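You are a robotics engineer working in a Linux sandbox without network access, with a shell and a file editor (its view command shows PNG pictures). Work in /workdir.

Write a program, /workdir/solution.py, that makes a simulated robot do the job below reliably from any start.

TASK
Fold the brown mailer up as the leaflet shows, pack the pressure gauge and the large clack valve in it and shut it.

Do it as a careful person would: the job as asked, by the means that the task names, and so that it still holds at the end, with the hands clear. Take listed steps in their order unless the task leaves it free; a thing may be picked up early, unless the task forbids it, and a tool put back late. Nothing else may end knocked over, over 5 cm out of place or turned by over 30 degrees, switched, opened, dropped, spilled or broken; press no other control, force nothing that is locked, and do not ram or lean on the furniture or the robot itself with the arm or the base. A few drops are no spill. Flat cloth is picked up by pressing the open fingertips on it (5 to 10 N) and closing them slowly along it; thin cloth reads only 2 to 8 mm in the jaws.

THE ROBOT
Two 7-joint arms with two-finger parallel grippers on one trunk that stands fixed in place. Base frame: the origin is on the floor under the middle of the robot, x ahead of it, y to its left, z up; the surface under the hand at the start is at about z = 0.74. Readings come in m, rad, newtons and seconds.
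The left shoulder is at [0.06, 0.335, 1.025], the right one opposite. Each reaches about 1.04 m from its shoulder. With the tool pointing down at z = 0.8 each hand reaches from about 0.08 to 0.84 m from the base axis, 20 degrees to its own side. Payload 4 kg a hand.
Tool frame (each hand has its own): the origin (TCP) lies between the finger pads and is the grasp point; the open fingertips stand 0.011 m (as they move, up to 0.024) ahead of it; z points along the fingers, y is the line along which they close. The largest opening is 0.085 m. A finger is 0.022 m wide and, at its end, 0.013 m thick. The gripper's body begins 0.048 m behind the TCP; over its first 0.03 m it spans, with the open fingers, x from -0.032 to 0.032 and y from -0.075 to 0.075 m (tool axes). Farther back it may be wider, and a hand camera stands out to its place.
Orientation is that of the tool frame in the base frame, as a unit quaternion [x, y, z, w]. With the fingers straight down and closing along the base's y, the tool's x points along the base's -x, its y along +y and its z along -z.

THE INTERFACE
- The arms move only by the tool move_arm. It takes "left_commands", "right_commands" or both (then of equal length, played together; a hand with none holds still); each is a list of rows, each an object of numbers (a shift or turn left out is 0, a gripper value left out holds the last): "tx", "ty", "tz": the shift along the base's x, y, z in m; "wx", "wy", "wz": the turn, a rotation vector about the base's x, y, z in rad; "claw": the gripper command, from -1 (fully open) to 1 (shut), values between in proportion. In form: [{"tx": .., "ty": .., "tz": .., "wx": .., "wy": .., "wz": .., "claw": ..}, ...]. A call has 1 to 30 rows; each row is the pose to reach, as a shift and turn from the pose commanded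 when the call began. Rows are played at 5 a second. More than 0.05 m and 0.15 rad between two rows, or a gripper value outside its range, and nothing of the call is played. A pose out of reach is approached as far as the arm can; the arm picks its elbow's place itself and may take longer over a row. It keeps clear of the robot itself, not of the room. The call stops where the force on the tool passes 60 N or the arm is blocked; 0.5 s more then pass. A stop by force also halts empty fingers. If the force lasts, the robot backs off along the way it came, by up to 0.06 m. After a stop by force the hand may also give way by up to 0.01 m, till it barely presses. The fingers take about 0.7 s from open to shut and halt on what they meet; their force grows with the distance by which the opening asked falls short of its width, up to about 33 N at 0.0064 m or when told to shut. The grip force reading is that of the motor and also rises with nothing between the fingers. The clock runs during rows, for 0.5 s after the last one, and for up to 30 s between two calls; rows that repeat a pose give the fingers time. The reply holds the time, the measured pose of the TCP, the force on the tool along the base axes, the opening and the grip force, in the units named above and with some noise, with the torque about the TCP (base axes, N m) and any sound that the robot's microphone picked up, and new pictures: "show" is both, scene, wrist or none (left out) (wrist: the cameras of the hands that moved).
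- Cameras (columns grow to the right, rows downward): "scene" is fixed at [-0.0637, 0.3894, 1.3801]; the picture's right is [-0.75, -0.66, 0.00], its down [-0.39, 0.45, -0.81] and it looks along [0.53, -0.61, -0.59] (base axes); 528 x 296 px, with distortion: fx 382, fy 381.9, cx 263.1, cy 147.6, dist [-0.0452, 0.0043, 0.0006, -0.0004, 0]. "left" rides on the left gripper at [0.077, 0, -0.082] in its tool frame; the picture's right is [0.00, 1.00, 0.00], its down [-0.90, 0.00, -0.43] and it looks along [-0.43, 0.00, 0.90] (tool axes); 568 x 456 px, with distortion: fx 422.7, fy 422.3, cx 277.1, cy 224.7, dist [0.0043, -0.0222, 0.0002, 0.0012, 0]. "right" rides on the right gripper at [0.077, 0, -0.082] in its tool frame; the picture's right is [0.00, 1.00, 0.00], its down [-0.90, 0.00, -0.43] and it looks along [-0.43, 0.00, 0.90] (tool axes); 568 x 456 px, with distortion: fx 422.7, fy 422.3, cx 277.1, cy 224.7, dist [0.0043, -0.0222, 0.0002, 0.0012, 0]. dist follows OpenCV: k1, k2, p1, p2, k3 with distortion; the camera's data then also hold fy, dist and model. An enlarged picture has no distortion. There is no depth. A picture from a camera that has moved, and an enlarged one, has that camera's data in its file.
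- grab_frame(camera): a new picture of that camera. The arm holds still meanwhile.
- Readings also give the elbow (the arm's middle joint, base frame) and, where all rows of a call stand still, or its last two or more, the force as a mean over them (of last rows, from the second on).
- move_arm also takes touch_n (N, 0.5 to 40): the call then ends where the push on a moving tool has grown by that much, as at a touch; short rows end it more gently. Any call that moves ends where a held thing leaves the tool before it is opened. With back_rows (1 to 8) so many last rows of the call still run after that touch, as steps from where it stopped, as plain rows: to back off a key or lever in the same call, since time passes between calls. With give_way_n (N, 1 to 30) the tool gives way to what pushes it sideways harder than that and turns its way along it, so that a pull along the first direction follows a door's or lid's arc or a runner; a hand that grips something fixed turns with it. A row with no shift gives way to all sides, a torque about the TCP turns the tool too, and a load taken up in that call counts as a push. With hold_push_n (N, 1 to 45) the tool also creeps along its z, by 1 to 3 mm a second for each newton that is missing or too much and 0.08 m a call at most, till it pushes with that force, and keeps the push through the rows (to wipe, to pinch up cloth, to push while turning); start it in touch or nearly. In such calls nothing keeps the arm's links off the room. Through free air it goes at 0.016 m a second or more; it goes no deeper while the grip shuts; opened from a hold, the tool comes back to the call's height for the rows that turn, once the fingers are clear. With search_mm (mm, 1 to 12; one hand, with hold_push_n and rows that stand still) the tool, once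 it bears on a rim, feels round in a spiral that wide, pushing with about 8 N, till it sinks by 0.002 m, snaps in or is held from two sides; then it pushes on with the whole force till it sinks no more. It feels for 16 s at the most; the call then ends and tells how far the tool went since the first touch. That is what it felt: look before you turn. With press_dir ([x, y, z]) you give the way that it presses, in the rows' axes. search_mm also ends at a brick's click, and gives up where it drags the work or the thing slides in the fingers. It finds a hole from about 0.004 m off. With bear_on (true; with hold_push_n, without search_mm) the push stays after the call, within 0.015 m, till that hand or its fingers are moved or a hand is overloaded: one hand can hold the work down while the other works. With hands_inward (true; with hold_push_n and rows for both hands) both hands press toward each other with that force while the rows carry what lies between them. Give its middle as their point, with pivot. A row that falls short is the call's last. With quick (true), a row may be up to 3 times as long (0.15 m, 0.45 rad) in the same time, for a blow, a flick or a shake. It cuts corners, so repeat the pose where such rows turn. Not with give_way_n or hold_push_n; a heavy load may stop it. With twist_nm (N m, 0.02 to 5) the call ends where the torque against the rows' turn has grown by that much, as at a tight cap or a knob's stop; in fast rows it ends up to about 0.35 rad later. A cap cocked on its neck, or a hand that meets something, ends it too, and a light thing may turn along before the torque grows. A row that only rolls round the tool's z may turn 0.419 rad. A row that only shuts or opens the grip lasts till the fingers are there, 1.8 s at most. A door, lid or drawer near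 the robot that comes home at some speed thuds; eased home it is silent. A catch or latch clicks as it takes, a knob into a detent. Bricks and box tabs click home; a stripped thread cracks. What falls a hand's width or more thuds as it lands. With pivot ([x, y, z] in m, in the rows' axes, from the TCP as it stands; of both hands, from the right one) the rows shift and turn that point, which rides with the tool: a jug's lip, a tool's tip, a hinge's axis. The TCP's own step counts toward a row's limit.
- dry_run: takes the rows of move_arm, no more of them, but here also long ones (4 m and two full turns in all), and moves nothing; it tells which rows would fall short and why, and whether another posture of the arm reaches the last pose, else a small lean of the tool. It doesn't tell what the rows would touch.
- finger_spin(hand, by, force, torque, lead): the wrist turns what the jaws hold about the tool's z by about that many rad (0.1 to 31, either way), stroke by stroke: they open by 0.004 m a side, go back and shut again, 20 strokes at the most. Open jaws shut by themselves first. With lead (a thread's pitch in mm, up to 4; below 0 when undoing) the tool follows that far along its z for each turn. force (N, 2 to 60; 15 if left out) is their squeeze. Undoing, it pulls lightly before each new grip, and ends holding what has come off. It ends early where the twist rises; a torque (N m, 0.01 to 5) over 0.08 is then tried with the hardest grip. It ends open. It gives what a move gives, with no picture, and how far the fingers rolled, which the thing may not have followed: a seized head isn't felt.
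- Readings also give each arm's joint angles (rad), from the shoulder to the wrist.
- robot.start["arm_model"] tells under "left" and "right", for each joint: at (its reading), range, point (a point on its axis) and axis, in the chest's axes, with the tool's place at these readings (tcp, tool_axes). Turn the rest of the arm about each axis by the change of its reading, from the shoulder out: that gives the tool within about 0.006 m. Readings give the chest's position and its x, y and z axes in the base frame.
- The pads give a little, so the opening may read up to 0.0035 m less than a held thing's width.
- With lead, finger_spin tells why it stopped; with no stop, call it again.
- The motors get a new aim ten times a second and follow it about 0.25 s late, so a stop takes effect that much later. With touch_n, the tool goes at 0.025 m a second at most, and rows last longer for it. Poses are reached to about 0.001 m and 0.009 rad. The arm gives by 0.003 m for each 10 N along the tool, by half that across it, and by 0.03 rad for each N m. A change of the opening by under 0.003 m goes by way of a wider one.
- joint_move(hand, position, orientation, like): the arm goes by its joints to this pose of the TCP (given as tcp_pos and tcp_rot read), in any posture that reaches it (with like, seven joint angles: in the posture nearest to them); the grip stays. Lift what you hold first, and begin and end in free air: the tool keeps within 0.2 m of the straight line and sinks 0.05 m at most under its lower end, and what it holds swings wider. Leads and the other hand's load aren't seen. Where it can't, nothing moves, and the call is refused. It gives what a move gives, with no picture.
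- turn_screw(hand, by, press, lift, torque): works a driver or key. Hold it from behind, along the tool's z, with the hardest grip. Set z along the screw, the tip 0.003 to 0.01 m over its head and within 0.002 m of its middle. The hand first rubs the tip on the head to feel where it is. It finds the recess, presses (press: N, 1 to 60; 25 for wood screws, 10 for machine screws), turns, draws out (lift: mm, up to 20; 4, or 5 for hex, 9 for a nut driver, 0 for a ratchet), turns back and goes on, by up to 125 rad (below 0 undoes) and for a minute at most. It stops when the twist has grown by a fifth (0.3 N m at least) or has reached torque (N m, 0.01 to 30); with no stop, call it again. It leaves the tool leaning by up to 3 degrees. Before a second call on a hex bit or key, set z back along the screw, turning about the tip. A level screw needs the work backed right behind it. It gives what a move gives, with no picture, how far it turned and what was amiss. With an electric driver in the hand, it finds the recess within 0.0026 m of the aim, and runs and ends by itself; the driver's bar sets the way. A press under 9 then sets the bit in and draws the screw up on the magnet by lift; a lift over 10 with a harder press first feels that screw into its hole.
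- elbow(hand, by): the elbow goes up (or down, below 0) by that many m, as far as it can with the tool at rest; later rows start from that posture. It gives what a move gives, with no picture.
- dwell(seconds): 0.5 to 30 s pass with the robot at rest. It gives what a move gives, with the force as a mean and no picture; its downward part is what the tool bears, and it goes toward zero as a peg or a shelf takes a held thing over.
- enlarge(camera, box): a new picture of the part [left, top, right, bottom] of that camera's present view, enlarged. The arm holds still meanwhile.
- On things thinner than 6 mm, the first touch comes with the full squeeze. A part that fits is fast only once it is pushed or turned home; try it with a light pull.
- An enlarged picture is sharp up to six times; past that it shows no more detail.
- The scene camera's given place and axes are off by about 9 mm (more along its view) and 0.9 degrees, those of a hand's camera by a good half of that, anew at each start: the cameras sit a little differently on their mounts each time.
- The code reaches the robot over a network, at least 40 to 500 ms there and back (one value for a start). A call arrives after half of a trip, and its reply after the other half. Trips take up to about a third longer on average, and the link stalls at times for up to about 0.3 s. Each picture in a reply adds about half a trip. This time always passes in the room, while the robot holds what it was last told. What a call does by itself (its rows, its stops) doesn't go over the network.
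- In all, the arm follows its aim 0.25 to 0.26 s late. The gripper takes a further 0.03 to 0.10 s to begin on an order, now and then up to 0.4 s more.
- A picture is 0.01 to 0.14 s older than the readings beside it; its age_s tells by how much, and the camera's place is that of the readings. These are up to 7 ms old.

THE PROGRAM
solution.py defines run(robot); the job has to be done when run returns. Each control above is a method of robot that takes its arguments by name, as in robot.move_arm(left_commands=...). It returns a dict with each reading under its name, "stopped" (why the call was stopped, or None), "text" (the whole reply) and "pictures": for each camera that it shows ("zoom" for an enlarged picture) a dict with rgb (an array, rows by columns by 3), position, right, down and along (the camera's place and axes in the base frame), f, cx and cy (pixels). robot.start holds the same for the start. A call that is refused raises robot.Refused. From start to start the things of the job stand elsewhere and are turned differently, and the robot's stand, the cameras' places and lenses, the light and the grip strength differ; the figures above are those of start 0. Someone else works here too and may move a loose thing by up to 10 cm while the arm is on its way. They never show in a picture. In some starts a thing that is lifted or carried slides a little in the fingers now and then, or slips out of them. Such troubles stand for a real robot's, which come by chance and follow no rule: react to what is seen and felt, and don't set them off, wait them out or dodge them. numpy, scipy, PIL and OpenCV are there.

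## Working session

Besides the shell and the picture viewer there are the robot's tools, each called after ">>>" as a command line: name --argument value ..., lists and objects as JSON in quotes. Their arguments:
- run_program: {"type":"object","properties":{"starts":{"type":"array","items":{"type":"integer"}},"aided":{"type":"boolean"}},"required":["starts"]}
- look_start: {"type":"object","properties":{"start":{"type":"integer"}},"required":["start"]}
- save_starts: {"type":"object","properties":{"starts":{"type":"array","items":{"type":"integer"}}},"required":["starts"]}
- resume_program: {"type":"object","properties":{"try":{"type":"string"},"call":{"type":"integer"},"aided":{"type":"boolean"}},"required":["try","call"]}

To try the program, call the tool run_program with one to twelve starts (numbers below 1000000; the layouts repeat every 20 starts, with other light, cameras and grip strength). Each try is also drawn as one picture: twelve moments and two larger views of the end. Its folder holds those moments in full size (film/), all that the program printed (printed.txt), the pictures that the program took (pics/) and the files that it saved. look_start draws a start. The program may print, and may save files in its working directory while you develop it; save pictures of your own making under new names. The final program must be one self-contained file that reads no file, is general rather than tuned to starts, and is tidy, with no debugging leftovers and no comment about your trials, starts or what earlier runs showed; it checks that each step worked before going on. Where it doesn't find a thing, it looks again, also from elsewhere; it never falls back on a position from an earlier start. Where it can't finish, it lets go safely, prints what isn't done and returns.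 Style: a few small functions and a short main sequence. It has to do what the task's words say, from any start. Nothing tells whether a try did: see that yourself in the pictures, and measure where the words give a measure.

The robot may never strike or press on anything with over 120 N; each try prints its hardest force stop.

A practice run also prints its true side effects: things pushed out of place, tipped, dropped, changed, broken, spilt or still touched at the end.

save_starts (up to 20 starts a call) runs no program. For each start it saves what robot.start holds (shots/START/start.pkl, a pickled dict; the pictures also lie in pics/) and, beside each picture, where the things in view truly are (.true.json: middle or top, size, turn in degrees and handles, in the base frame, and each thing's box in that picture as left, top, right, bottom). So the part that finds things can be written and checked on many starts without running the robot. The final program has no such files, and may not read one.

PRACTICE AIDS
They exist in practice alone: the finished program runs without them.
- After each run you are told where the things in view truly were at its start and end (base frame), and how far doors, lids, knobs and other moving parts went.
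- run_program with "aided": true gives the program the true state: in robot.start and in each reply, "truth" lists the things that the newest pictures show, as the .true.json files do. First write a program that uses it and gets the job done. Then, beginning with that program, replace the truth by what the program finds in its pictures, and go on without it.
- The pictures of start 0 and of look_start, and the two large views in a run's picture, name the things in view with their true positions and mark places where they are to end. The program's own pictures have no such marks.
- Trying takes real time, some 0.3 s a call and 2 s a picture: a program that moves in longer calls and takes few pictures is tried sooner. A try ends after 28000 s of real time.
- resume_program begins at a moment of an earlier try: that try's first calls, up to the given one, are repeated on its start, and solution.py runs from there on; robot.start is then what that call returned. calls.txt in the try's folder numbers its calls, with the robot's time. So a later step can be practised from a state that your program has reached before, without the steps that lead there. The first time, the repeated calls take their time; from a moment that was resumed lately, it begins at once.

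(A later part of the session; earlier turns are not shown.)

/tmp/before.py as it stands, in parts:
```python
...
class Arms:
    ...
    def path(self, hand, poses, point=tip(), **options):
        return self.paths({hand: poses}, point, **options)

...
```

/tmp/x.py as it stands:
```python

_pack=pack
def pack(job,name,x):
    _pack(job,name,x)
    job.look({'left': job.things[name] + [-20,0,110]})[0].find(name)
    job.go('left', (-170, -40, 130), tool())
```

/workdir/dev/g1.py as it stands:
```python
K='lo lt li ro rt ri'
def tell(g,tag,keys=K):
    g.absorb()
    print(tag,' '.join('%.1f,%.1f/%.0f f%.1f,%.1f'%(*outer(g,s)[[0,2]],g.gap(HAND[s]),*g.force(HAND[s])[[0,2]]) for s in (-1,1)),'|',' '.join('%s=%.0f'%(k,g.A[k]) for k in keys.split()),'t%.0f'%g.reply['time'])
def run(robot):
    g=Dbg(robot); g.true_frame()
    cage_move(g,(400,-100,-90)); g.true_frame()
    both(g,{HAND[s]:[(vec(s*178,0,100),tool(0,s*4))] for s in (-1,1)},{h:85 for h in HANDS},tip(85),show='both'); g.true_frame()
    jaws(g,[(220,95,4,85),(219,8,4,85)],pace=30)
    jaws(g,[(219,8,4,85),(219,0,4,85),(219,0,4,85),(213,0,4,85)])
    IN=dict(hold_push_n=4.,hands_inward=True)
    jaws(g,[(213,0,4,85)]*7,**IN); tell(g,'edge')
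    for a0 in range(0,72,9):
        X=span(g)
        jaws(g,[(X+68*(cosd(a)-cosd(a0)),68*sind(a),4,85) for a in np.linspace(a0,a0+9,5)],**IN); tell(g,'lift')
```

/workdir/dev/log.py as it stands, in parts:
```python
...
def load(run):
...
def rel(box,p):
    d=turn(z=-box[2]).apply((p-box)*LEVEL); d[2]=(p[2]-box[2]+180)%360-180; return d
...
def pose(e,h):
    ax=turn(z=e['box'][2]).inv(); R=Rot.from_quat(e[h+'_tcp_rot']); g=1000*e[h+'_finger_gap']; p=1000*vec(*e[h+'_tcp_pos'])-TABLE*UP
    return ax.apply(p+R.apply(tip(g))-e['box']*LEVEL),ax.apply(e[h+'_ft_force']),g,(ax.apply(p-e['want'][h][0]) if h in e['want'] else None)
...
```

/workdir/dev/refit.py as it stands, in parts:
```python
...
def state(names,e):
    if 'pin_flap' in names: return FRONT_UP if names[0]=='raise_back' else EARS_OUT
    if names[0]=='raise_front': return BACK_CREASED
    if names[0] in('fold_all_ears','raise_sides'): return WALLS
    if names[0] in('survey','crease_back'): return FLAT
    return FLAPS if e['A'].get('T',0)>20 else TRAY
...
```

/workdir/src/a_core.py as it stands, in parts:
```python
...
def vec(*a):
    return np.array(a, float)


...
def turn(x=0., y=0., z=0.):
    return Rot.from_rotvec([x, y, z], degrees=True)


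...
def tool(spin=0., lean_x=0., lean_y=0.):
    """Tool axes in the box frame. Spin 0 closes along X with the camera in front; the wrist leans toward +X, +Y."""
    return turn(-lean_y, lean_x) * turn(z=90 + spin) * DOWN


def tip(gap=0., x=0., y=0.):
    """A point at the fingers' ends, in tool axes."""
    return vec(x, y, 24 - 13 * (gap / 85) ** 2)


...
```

View /workdir/my/v106.png

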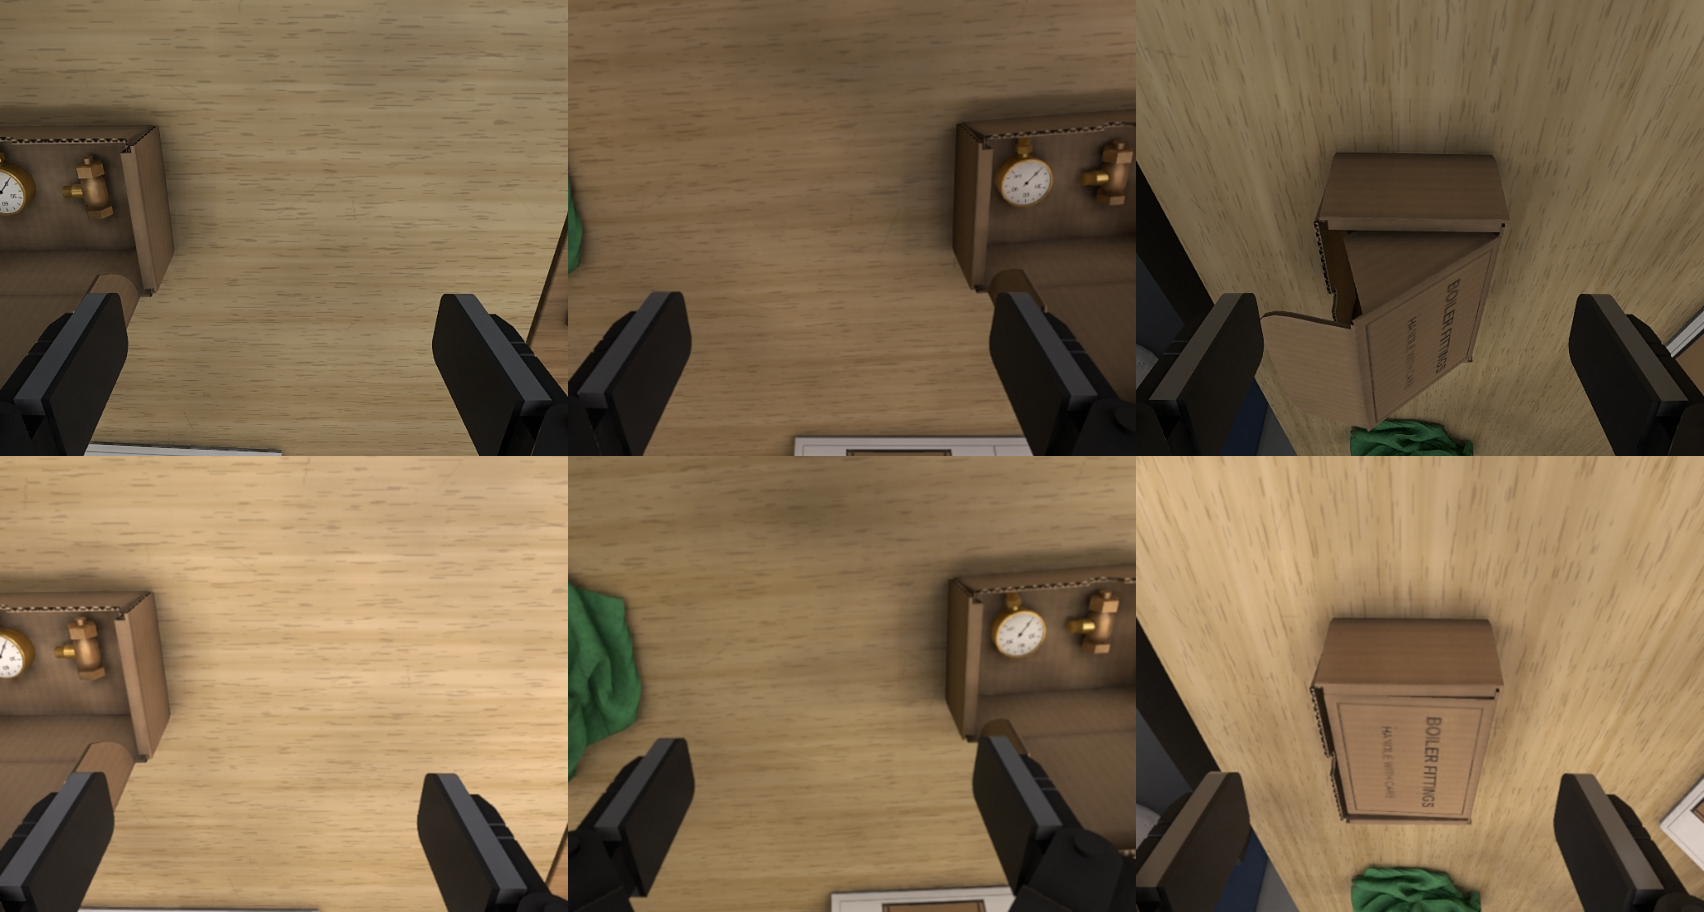

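```bash
cd /workdir && cat runs/075_start106/pics/322_left.json | head -c 900; echo; cat my/g1.py
```

```text
{"position": [0.3862, 0.1261, 0.9683], "right": [0.9998, 0.0195, 0.0006], "down": [0.0133, -0.6998, 0.7142], "along": [0.0144, -0.714, -0.6999], "f": 422.7, "cx": 277.1, "cy": 224.7, "fy": 422.3, "dist": [0.0043, -0.0222, 0.0002, 0.0012, 0], "model": "radial", "age_s": 0.027}
import sys; sys.path.insert(0,'/workdir/dev')
from log import *
for r in sorted(glob.glob('/workdir/runs/073_*')):
    if not glob.glob(r+"/log.pkl"): continue
    L=load(r.split('/')[-1]); es=[e for e in L if e['tag'].startswith('shut_lid') and 'right' in e['want']]
    if not es: continue
    o=r[-11:]
    e=es[0]; A=e['A']; d=rel(e['box'],e['true']) if e['true'] is not None else [0,0,0]
    o+=' B%.1f L%.1f T%.0f lw%.0f rw%.0f F%.0f box%.1f,%.1f,%.1f |'%(A['B'],A['L'],A['T'],A['lw'],A['rw'],A['F'],*d)
    for e in es[1:4]:
        p,f,g,d=pose(e,'right'); o+=' g%.1f f%.0f,%.0f,%.0f L%.0f T%.0f|'%(g,*f,e['A']['L'],e['A']['T'])
    print(o)
```

```bash
cd /workdir && cat dev/log.py dev/summ.py; ls dev my | head -150
```

```text
"""log.py RUN(e.g. 061_start3) [regex on stack] : prints the calls of a shim log"""
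import sys,pickle,glob,re,numpy as np
exec(open('/workdir/src/a_core.py').read())
SH={'front wall':'F','back wall':'B','lid':'L','tuck flap':'T'}
for sd in ('left','right'):
    for k,v in {'front ear':'fe','back ear':'be','outer wall':'o','wall top':'t','inner wall':'i','lid wing':'w'}.items(): SH[sd+' '+k]=sd[0]+v
SKIP=('until_done','send','play','paths','path','go','shift','call','<lambda>','<genexpr>','<listcomp>','look_at_mailer')
def load(run):
    L,notes=pickle.load(open(glob.glob('/workdir/runs/'+run)[0]+'/log.pkl','rb')); A={}; TH={}
    for n,e in enumerate(L):
        for v in e['pictures'].values():
            if v['rgb'].ndim<3: v['rgb']=cv2.imdecode(v['rgb'],1)
        T={x['name']:x for x in e.get('truth') or []}; TH.update(T); e['T']=T; e['TH']=dict(TH); e['n']=n+1
        e['fresh']={SH[k[13:]]:x['now'] for k,x in T.items() if k[13:] in SH}; A.update(e['fresh']); e['A']=dict(A)
        e['tag']='/'.join(x for x in e['stack'] if x.split(':')[0] not in SKIP)
        e['true']=true_box(T,A); e['after']=L[n+1]['notes'] if n+1<len(L) else notes
    return L
def true_box(T,A):
    P={'front wall':(0,-51.5),'back wall':(0,51.5),'left outer wall':(-83.5,0),'right outer wall':(83.5,0)}
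    if abs(A.get('B',0))<1: P.update({'lid':(0,112.4),'tuck flap':(0,212)})
    if abs(A.get('lo',0))<1 and abs(A.get('ro',0))<1: P.update({'left inner wall':(-151.15,0),'right inner wall':(151.15,0)})
    a=[];b=[];yaw=None
    if 'brown mailer' in T: a.append((0,0)); b.append(T['brown mailer']['centre'][:2]); yaw=T['brown mailer']['yaw']
    for k,v in P.items():
        if 'brown mailer '+k in T: a.append(v); b.append(T['brown mailer '+k]['pivot'][:2])
    if len(a)<2 and yaw is None: return None
    a=np.array(a)@[1,1j]; b=1000*np.array(b)@[1,1j]
    r=np.sum((b-b.mean())*np.conj(a-a.mean()))+(1e4*np.exp(1j*np.radians(yaw)) if yaw is not None else 0); r/=abs(r); c=b.mean()-r*a.mean()
    return vec(c.real,c.imag,np.degrees(np.angle(r)))
def rel(box,p):
    d=turn(z=-box[2]).apply((p-box)*LEVEL); d[2]=(p[2]-box[2]+180)%360-180; return d
def extra(e):
    x=[l for l in e['text'].split('\n') if l and not l.startswith(('time','left_','right_','chest','left joints','right joints','stopped in','hardest press','stops so far','pictures'))]
    st=e['stopped'] or ''
    return ('' if not st else ' STOP '+('touch' if 'changed by as much' in st else st[11:75]))+(' TEXT '+' '.join(x)[:150].replace('out of reach, approached as far as the arm can','OOR') if x else '')
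def pose(e,h):
    ax=turn(z=e['box'][2]).inv(); R=Rot.from_quat(e[h+'_tcp_rot']); g=1000*e[h+'_finger_gap']; p=1000*vec(*e[h+'_tcp_pos'])-TABLE*UP
    return ax.apply(p+R.apply(tip(g))-e['box']*LEVEL),ax.apply(e[h+'_ft_force']),g,(ax.apply(p-e['want'][h][0]) if h in e['want'] else None)
def line(e,prev=None,keys=None):
    o='%d t%.0f %s'%(e['n'],e['time'],e['tag'] if prev is None else e['tag'].split('/')[-1] if prev['tag'].split(':')[0]==e['tag'].split(':')[0] else e['tag'])
    for h in (e['want'] or HANDS):
        p,f,g,d=pose(e,h); o+=' %s %.0f,%.0f,%.1f g%.1f f%.0f,%.0f,%.0f'%(h[0].upper(),*p,g,*f)
        if d is not None and norm(d)>2: o+=' e%.0f,%.0f,%.0f'%tuple(d)
    o+=' |'+''.join(' %s=%.0f'%(k,v) for k,v in e['fresh'].items() if (k in keys if keys else prev is None and abs(v)>1.5 or prev is not None and abs(v-prev['A'].get(k,0))>1.5))
    if e['true'] is not None:
        d=rel(e['box'],e['true'])
        if norm(d)>1.5: o+=' box%.0f,%.0f,%.1f'%tuple(d)
    for k,v in e['after']:
        if k=='fit': o+=' FIT %.2f'%v[1]+(' err %.1f,%.1f,%.1f'%tuple(rel(e['true'],v[0])) if e['true'] is not None else '')
        if k=='find':
            t=e['TH'].get('large clack valve' if 'valve' in v[0] else v[0]); o+=' FIND %s %.2f'%(v[0][:5],v[1])
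            if t and v[2] is not None: o+=' off %.0f,%.0f'%(norm(v[2][:2]-1000*vec(*t['centre'][:2])),(v[3]-t['yaw']+90)%180-90)
    return (o+extra(e)).replace('-0,','0,').replace('-0 ','0 ')
if __name__=='__main__':
    L=load(sys.argv[1]); pat=sys.argv[2] if len(sys.argv)>2 else '.'; prev=None
    for e in L:
        ok=(eval('%d in range(%s)'%(e['n'],pat.replace('-',','))) if re.fullmatch(r'\d+-\d+',pat) else re.search(pat,e['tag']+extra(e)+(' FIT' if e['after'] else '')))
        if ok: print(line(e,prev,sys.argv[3].split() if len(sys.argv)>3 else None)); prev=e
"""summ.py RUNS... : per step: calls, max force of the working hand, max box offset, key angles at its end"""
import sys; sys.path.insert(0,'/workdir/dev')
from log import *
def step(e):
    s=[x.split(':')[0] for x in e['stack'] if x.split(':')[0] not in SKIP] or ['?']
    for k in ('park','slide','pack','bend_flaps','grip_flaps','square_left_wing','square_walls','fold_ears','fold_tuck','fold_wing'):
        if k in s: return k
    return s[0] if 'set_out' not in s else 'survey'
AB=dict(crease_back=('cb','B'),raise_front=('rf','F'),raise_back=('rb','F B L'),fold_ears=('ears','F B lfe lbe rfe rbe'),square_walls=('sq','F B'),bend_flaps=('bend','lt li rt ri'),square_left_wing=('nudge','lw rw'),grip_flaps=('pinch','lt rt'),raise_sides=('sides','F B lt rt li ri'),latch_side=('latch','F B lt li rt ri'),pack=('pack',''),fold_wing=('wing','lw rw'),fold_tuck=('tuck','T L'),fold_flaps=('fl',''),shut_lid=('shut','L T F'),park=('park',''),slide=('slide',''),survey=('sv',''))
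for run in sys.argv[1:]:
    for r in sorted(glob.glob('/workdir/runs/'+run)):
        L=load(r.split('/')[-1]); groups=[]
        for e in L:
            k=step(e)
            if k not in AB or 'locate' in e['tag'] and k=='survey' and groups: continue
            if not groups or groups[-1][0]!=k: groups.append((k,[]))
            groups[-1][1].append(e)
        o=r.split('/')[-1]+':'
        for k,es in groups:
            if k in('survey','fold_flaps'): continue
            f=max(norm(e[h+'_ft_force']) for e in es for h in (e['want'] or []) if not e['opts'].get('bear_on')) if any(e['want'] for e in es) else 0
            d=[rel(e['box'],e['true']) for e in es[-3:] if e['true'] is not None]
            o+=' %s[%d]'%(AB[k][0],es[0]['n'])+(' f%.0f'%f if f>19 else '')+(' off%.0f,%.0f,%.0f'%tuple(d[-1]) if d and norm(d[-1])>4.5 and k not in('slide','survey','crease_back') else '')
            a=[es[-1]['A'].get(n) for n in AB[k][1].split()]; o+=(' '+'/'.join('%.0f'%v if v is not None else '?' for v in a) if a else '')
            n=sum('out of reach' in e['text'] for e in es); o+=' OOR%d'%n if n else ''
        print(o.replace('-0','0'))
dev:
base.py
base_old.py
chk.py
core.py
dbg.py
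e1.py
e2.py
e3.py
e4.py
e5.py
eyes.py
f1.py
f10.py
f11.py
f2.py
f3.py
f4.py
f5.py
f6.py
f7.py
f8.py
f9.py
fits.py
g1.py
g2.py
g3.py
g4.py
geo.py
h1.py
h2.py
hand_rect.py
joints.py
jumps.py
leaf.py
lid.py
lid_old.py
log.py
mk.sh
over.py
reach.py
refit.py
res.py
sheet.py
sol059.py
sol064.py
sol069.py
sol070.py
sol073.py
sol074_dbg.py
sol075_final.py
steps.py
summ.py
t1.py
t2.py
t3.py
util.py
v1.py
view.py
x1.py
x_base.py
x_inbox.py

my:
a.png
b.png
c1.py
c2.py
cal13.pkl
cal16.pkl
cal18.pkl
cal3.pkl
cal9.pkl
e1.py
e2.py
e3.py
e4.py
e5.py
e6.py
e7.py
e8.py
e9.py
f1.py
f2.py
f3.py
f4.py
f5.py
f6.py
f7.py
f8.py
finds0.pkl
finds1.pkl
finds2.pkl
g1.py
g2.py
g3.py
g4.py
g5.py
g6.py
g7.py
g8.py
g9.py
h1.py
h2.py
h3.py
h4.py
lay.py
scenes0.png
scenes1.png
state.py
v106.png
x.py
```

```bash
cd /workdir && cat > my/i1.py <<'E'
import json,glob,numpy as np
exec(open('/workdir/src/a_core.py').read())
TRUE={100:(389,-133,-90),102:(434,-137,-90),103:(435,-129,-90),104:(398,-129,-91),105:(433,-124,-92),106:(391,-128,-90),107:(438,-125,-93),108:(387,-126,-90),110:(435,-128,-93),111:(434,-123,-92)}
for n,t in TRUE.items():
    j=json.load(open(sorted(glob.glob(f'/workdir/runs/075_start{n}/pics/*.json'))[-1]))
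    y=vec(*j['right']); d=vec(*j['down']); a=vec(*j['along'])
    z=-0.43*d+0.9*a; z/=norm(z); x=np.cross(y,z)
    R=Rot.from_matrix(np.array([x,y,z]).T); tcp=1000*vec(*j['position'])-R.apply([77,0,-82])
    p=tcp+R.apply(tip(85)); yaw=(R*tool(-90,-20).inv()).as_rotvec(degrees=True)[2]
    o=p-turn(z=yaw).apply([-150,0,170])
    print(n,np.round(o[:2]-t[:2],1),round(o[2]-740,1),round(yaw-t[2],1))
E
python3 my/i1.py
```

```text
100 [-1.8  4.4] -3.1 0.4
102 [-2.1  1.6] 0.5 0.6
103 [1.8 1.9] 0.3 -0.2
104 [-1.8 -2.2] 0.8 -0.1
105 [2.  1.1] -2.3 0.4
106 [ 0.2 -0.1] -2.7 1.1
107 [0.6 0.2] -2.2 0.2
108 [-1.1 -0.1] -1.4 0.8
110 [-2.3  0.2] -1.2 0.5
111 [ 0.3 -0.3] -2.4 0.7
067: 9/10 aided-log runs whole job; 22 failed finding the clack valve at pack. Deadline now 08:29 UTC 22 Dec
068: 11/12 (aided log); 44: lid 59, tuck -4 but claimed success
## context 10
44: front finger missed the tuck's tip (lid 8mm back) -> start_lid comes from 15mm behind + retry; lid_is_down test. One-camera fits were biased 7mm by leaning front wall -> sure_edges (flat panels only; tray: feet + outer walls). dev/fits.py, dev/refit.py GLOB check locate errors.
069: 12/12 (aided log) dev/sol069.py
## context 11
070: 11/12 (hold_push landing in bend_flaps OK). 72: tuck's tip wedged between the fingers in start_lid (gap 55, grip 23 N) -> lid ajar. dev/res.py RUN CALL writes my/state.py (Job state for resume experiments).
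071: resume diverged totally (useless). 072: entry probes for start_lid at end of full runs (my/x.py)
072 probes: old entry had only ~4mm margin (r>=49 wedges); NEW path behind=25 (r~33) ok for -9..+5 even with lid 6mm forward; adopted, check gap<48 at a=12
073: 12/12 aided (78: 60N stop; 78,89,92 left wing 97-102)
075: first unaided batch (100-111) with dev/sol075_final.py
```

```bash
cd /workdir && cat > my/i2.py <<'E'
import sys; sys.path.insert(0,'/workdir/dev')
from log import *
for g in sys.argv[1:]:
  for r in sorted(glob.glob('/workdir/runs/'+g)):
    if not glob.glob(r+"/log.pkl"): continue
    L=load(r.split('/')[-1]); es=[e for e in L if e['tag'].startswith('shut_lid') and 'right' in e['want']]
    if not es: continue
    k=max(i for i,e in enumerate(es) if 'start_lid' in e['tag'])
    o=r[-11:]
    e=es[k]; A=e['A']; d=rel(e['box'],e['true']) if e['true'] is not None else [0,0,0]
    o+=' F%.0f box%.1f,%.1f,%.1f |'%(A['F'],*d)
    for e in es[k:k+5]:
        p,f,g,d=pose(e,'right'); fr=e['fresh']
        o+=' g%.0f f%.0f,%.0f,%.0f L%s T%s|'%(g,*f,*['%.0f'%fr[x] if x in fr else '?' for x in 'LT'])
    print(o.replace('-0,','0,').replace('-0 ','0 '))
E
python3 my/i2.py '073_*' '074_*'
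```

```text
073_start78 F86 box1.0,0.1,-0.5 | g43 f-3,-2,6 L30 T105| g43 f0,-3,1 L77 T95| g42 f1,0,3 L80 T95| g85 f-1,0,0 L80 T95| g85 f1,1,2 L91 T88|
073_start79 F86 box0.2,0.4,0.5 | g42 f-1,0,3 L14 T111| g44 f-1,-2,5 L62 T108| g42 f1,0,0 L67 T102| g42 f0,1,3 L76 T99| g85 f0,0,1 L76 T99|
073_start80 F86 box0.6,0.2,-0.1 | g42 f0,0,2 L13 T109| g43 f0,-1,5 L63 T110| g42 f-1,-1,4 L77 T98| g85 f0,1,2 L76 T99| g85 f0,0,2 L90 T89|
073_start81 F86 box0.4,0.4,0.3 | g43 f0,0,3 L12 T110| g43 f0,-3,5 L63 T108| g42 f-1,0,0 L67 T102| g42 f0,0,2 L74 T100| g85 f0,2,3 L74 T100|
073_start82 F86 box0.6,0.1,0.1 | g42 f-1,-2,4 L19 T112| g44 f0,-3,5 L62 T109| g42 f-1,1,0 L70 T101| g42 f1,1,3 L74 T100| g85 f0,2,2 L74 T100|
073_start83 F86 box0.1,0.3,0.5 | g43 f-1,0,1 L11 T111| g43 f0,-3,4 L62 T110| g42 f1,0,1 L66 T102| g42 f1,-1,4 L76 T99| g85 f0,2,2 L76 T99|
073_start84 F86 box0.5,-0.3,0.1 | g42 f-1,-1,4 L12 T111| g44 f0,-3,4 L62 T110| g57 f0,1,0 L65 T102| g42 f-1,1,2 L71 T101| g42 f0,0,3 L76 T99|
073_start85 F86 box0.1,0.1,-0.1 | g43 f0,0,4 L15 T112| g44 f-1,-4,5 L62 T108| g42 f0,0,1 L70 T101| g42 f0,0,3 L75 T99| g85 f-1,2,2 L74 T99|
073_start86 F87 box1.5,0.3,-0.3 | g43 f0,0,2 L14 T109| g43 f0,-2,3 L62 T110| g42 f-1,0,1 L69 T102| g42 f0,-1,3 L76 T100| g85 f0,0,1 L76 T99|
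073_start88 F86 box0.5,-0.3,-0.2 | g40 f1,1,4 L13 T111| g44 f0,-2,4 L62 T112| g42 f1,0,1 L70 T101| g42 f1,-1,4 L75 T99| g85 f1,2,2 L75 T100|
073_start89 F85 box1.3,0.2,-0.4 | g43 f1,0,3 L12 T109| g44 f0,-2,5 L62 T110| g42 f0,0,1 L68 T101| g42 f0,1,2 L76 T99| g85 f-1,2,3 L75 T99|
073_start92 F86 box0.9,0.6,0.1 | g42 f0,1,2 L12 T110| g43 f0,-4,5 L62 T109| g42 f1,0,1 L68 T102| g42 f1,1,3 L77 T99| g85 f0,-1,0 L77 T99|
074_start78 F86 box1.6,0.8,-0.5 | g43 f1,0,4 L17 T111| g44 f-1,-1,3 L62 T111| g42 f0,-3,3 L69 T103| g42 f1,-1,4 L75 T100| g85 f1,2,3 L75 T100|
074_start87 F86 box1.5,0.8,-0.3 | g43 f0,0,2 L10 T114| g43 f2,-2,4 L64 T112| g42 f0,1,3 L78 T98| g85 f0,0,2 L78 T98| g85 f-1,2,2 L91 T88|
074_start90 F85 box0.8,1.1,-0.3 | g42 f0,0,3 L13 T112| g43 f1,-3,5 L63 T108| g42 f-1,0,2 L77 T98| g85 f1,2,1 L75 T99| g85 f0,3,2 L90 T89|
074_start91 F85 box1.2,0.1,-0.1 | g43 f1,1,2 L10 T113| g43 f0,-2,5 L63 T110| g42 f0,1,3 L78 T98| g85 f-1,2,2 L77 T98| g85 f1,1,3 L91 T88|
074_start93 F85 box1.3,0.7,-0.1 | g42 f1,0,3 L11 T112| g44 f-1,-4,5 L63 T108| g42 f0,0,0 L71 T100| g42 f-1,1,3 L76 T99| g85 f1,2,2 L75 T99|
074_start94 F86 box0.5,0.3,0.2 | g42 f0,0,2 L10 T112| g43 f-1,-4,5 L62 T111| g42 f0,1,2 L76 T99| g85 f-1,1,2 L75 T100| g85 f1,1,1 L91 T88|
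```

```bash
cd /workdir && cat my/x.py
python3 dev/log.py 074_start87 'shut_lid' 'L T F B' | tail -22; python3 dev/log.py 070_start72 'shut_lid' 'L T F B' | tail -14;  python3 dev/log.py 068_start44 'shut_lid' 'L T F B' | tail -14
```

```text
_F=open('probe.txt','w')
def show(job,tag,keys='B L T',hand='right'):
    A={_SHORT.get(x['name'][13:]):x.get('now') for x in job.reply.get('truth') or []}
    g=job.gap(hand); p=job.where(hand,tip(g,y=-g/2))
    print(tag,'front %.0f,%.0f g%.1f gf%.0f f%.0f,%.0f,%.0f'%(p[1],p[2],g,job.reply[hand+'_gripper_force'],*job.force(hand)),' '.join('%s=%.0f'%(k,A[k]) for k in keys.split() if k in A),job.reply['stopped'] and 'STOP' or '',file=_F,flush=True,end=' | ' if tag[0]==' ' else '\n')
_start=start_lid
def start_lid(job,behind):
    P,(p,R)=tip(42,y=21),astride_lid(-3,9)
    if behind==28:
      for dy in (0,-4,4,-8,-12,7):
        job.path('right',[(p+[0,28+dy,z],R) for z in (80,65)],P,gap=54); job.dwell(2); show(job,' rest')
        job.go('right',p+[0,6+22*8/65+dy,8],R,P,pace=8,may_stop=True); show(job,'dy %d'%dy)
        job.path('right',[(p+[0,28+dy,80],R)],P,pace=15,may_stop=True); job.settle('right')
    r=_start(job,behind); show(job,'real'); return r
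285 t713 start_lid:1158 R 32,67,213.1 g54.5 f0,0,0 | T=55 F=86 L=1 B=86 box1,1,0.3
286 t715 dwell:200 L -86,-12,61.6 g30.3 f-2,-3,18 R 32,67,213.4 g54.5 f0,1,0 | T=55 F=86 L=1 B=86
287 t718 start_lid:1159 R 31,48,156.5 g54.5 f0,0,2 | T=96 L=4 F=86 B=86
288 t719 start_lid:1160 R 32,68,227.4 g54.5 f0,0,-1 | T=55 F=86 L=2 B=86
289 t720 start_lid:1158 R 31,86,215.5 g54.5 f0,1,0 | T=55 F=86 L=2 B=86
290 t723 dwell:200 L -86,-12,61.5 g30.3 f-2,-1,19 R 31,86,215.6 g54.5 f0,1,0 | T=55 F=86 L=2 B=86
291 t725 start_lid:1159 R 32,66,158.9 g54.7 f0,-1,4 e0,0,2 | T=94 L=3 F=86 B=86
292 t727 start_lid:1160 R 31,85,231.6 g54.4 f0,0,-1 e-1,-1,3 | T=55 F=86 L=1 B=86
293 t728 start_lid:1035 R 33,79,211.9 g54.4 f0,0,0 e1,0,-2 | T=55 F=86 L=1 B=86 box1,1,-0.3
294 t731 start_lid:1036 R 32,57,148.9 g54.7 f0,0,5 | T=114 L=6 F=86 B=86 box1,1,-0.3
295 t734 start_lid:1037 R 32,19,136.8 g42.6 f0,0,2 | T=114 L=10 F=86 B=90 box1,1,-0.3
296 t740 shut_lid:1051 R 32,-22,81.3 g43.0 f2,-2,4 | T=112 L=64 F=86 box1,1,-0.3
297 t742 shut_lid:1053 R 33,-30,72.7 g41.6 f0,1,3 | L=78 T=98 F=86 box2,1,-0.3
298 t744 shut_lid:1055 R 32,-53,75.3 g84.9 f0,0,2 | T=98 F=86 L=78 box2,1,-0.3
299 t745 shut_lid:1057 R 32,-60,60.4 g84.9 f-1,2,2 | F=86 T=88 L=91 box2,1,-0.4
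300 t752 dwell:200 L -86,-11,60.9 g30.0 f-2,-1,17 R 32,-60,60.3 g84.9 f1,1,3 | F=86 T=88 L=91 box2,1,-0.4
301 t754 shut_lid:1060 R 32,-60,69.9 g84.9 f0,0,1 e0,1,-2 | F=86 T=88 L=91 box2,1,-0.4
302 t758 shut_lid:1061 R 201,-60,248.7 g84.9 f1,-1,1 | L=91 T=88 F=86 B=91 box2,1,-0.2
303 t759 release:212 L -88,-12,94.5 g29.7 f0,0,-1 e-1,0,-11 | L=91 T=88 F=86 B=91 box2,1,-0.2
304 t760 release:214 L -119,-11,135.9 g29.7 f0,0,0 | L=91 T=88 F=86 B=91 box2,1,-0.2
305 t764 shut_lid:1063 L -149,1,170.7 g84.8 f1,1,0 | L=91 B=91 T=88 F=86 box2,1,-0.2
306 t765 shut_lid:1064 L -149,1,170.7 g84.8 f0,0,0 | L=91 B=91 T=88 F=86 box2,1,-0.2
287 t710 shut_lid:1043 R 160,2,250.1 g85.3 f0,1,0 | F=85 L=-1 B=86 T=56 box1,1,0.2
288 t712 start_lid:1034 R 31,66,211.7 g42.4 f0,0,1 | T=56 F=85 L=-1 B=86 box1,1,0.0
289 t718 start_lid:1035 R 33,9,132.4 g55.2 f1,7,1 e1,4,2 | T=107 L=10 F=85 box2,-1,-1.1
290 t723 shut_lid:1045 R 32,-20,97.2 g60.3 f5,-2,22 e0,2,12 | T=104 L=41 F=85 box3,-1,-1.7
291 t725 shut_lid:1047 R 31,-31,91.7 g77.1 f2,-4,19 e0,1,10 | T=73 L=59 F=85 box2,-1,-1.1
292 t726 shut_lid:1049 R 31,-49,87.3 g87.4 f3,1,19 e-1,3,10 | T=46 L=62 F=85 box2,-1,-1.1
293 t728 shut_lid:1051 R 31,-50,83.4 g86.0 f-1,-1,7 e-1,9,22 | T=47 L=64 F=85 box3,-1,-1.7 STOP touch
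294 t735 dwell:200 L -86,-13,61.5 g31.3 f-3,-1,18 R 31,-50,83.5 g86.0 f0,-2,6 | T=46 L=64 F=85 box3,-1,-1.7
295 t738 shut_lid:1054 R 31,-62,71.7 g85.8 f-2,-2,4 | T=3 F=85 L=82 box2,0,-1.0
296 t741 shut_lid:1055 R 200,-61,247.9 g85.2 f1,0,-1 e0,0,-2 | L=42 F=85 T=27 B=91 box3,0,-1.2
297 t742 release:212 L -87,-13,95.9 g30.4 f0,0,0 e-2,0,-10 | L=42 T=27 F=85 B=91 box3,0,-1.2
298 t743 release:214 L -116,-14,136.4 g29.8 f0,-1,0 | T=27 L=42 F=85 B=91 box3,0,-1.2
299 t747 shut_lid:1057 L -149,1,171.0 g85.4 f0,1,0 | T=27 L=42 F=85 B=91 box3,0,-1.2
300 t748 shut_lid:1058 L -149,1,171.0 g85.4 f0,0,1 | T=27 L=42 F=85 B=91 box3,0,-1.2
304 t791 hold:207 L -85,-15,63.0 g30.5 f-2,-2,18 | F=84 L=-1 B=84 T=54
305 t795 shut_lid:1018 R 32,49,212.3 g42.4 f0,0,0 | T=54 F=84 L=-1 B=84
306 t801 shut_lid:1019 R 31,3,142.5 g71.8 f3,-8,22 e-1,-2,8 | T=54 L=30 F=84 B=83
307 t806 shut_lid:1020 R 31,-22,83.8 g43.4 f0,-2,3 e-1,-1,2 | T=-10 F=84 L=81 box-3,26,8.9
308 t808 shut_lid:1022 R 32,-32,74.5 g42.9 f1,0,2 | T=-30 F=84 L=89 box-1,23,8.6
309 t810 shut_lid:1024 R 32,-53,76.7 g85.2 f0,0,1 | T=-6 F=84 L=88 box-1,23,8.6
310 t812 shut_lid:1026 R 32,-59,62.1 g85.2 f1,2,3 | T=-10 F=84 L=96 box-1,23,8.6
311 t818 dwell:200 L -87,-10,60.3 g30.6 f-4,3,17 R 32,-60,62.3 g85.2 f2,1,4 | T=-10 F=84 L=96 box-1,23,8.7
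312 t820 shut_lid:1029 R 31,-61,71.6 g85.2 f0,0,1 | T=-4 F=84 L=91 box0,23,8.7
313 t824 shut_lid:1030 R 201,-60,250.6 g85.2 f0,0,0 | L=59 F=84 T=-4 B=84 box0,23,8.8
314 t825 release:212 L -89,-11,90.6 g29.8 f1,0,0 e-2,0,-14 | T=-4 L=59 F=84 B=84 box0,23,8.8
315 t826 release:214 L -118,-9,130.9 g29.8 f1,0,0 e1,2,0 | T=-4 L=59 F=84 B=84 box0,23,8.8
316 t830 shut_lid:1032 L -148,-1,168.8 g85.1 f1,0,0 e2,-1,-1 | T=-4 L=59 B=84 F=84 box0,23,8.8
317 t831 shut_lid:1033 L -148,-1,168.9 g85.1 f0,-1,0 e2,-1,-1 | T=-4 L=59 B=84 F=84 box0,23,8.8
```

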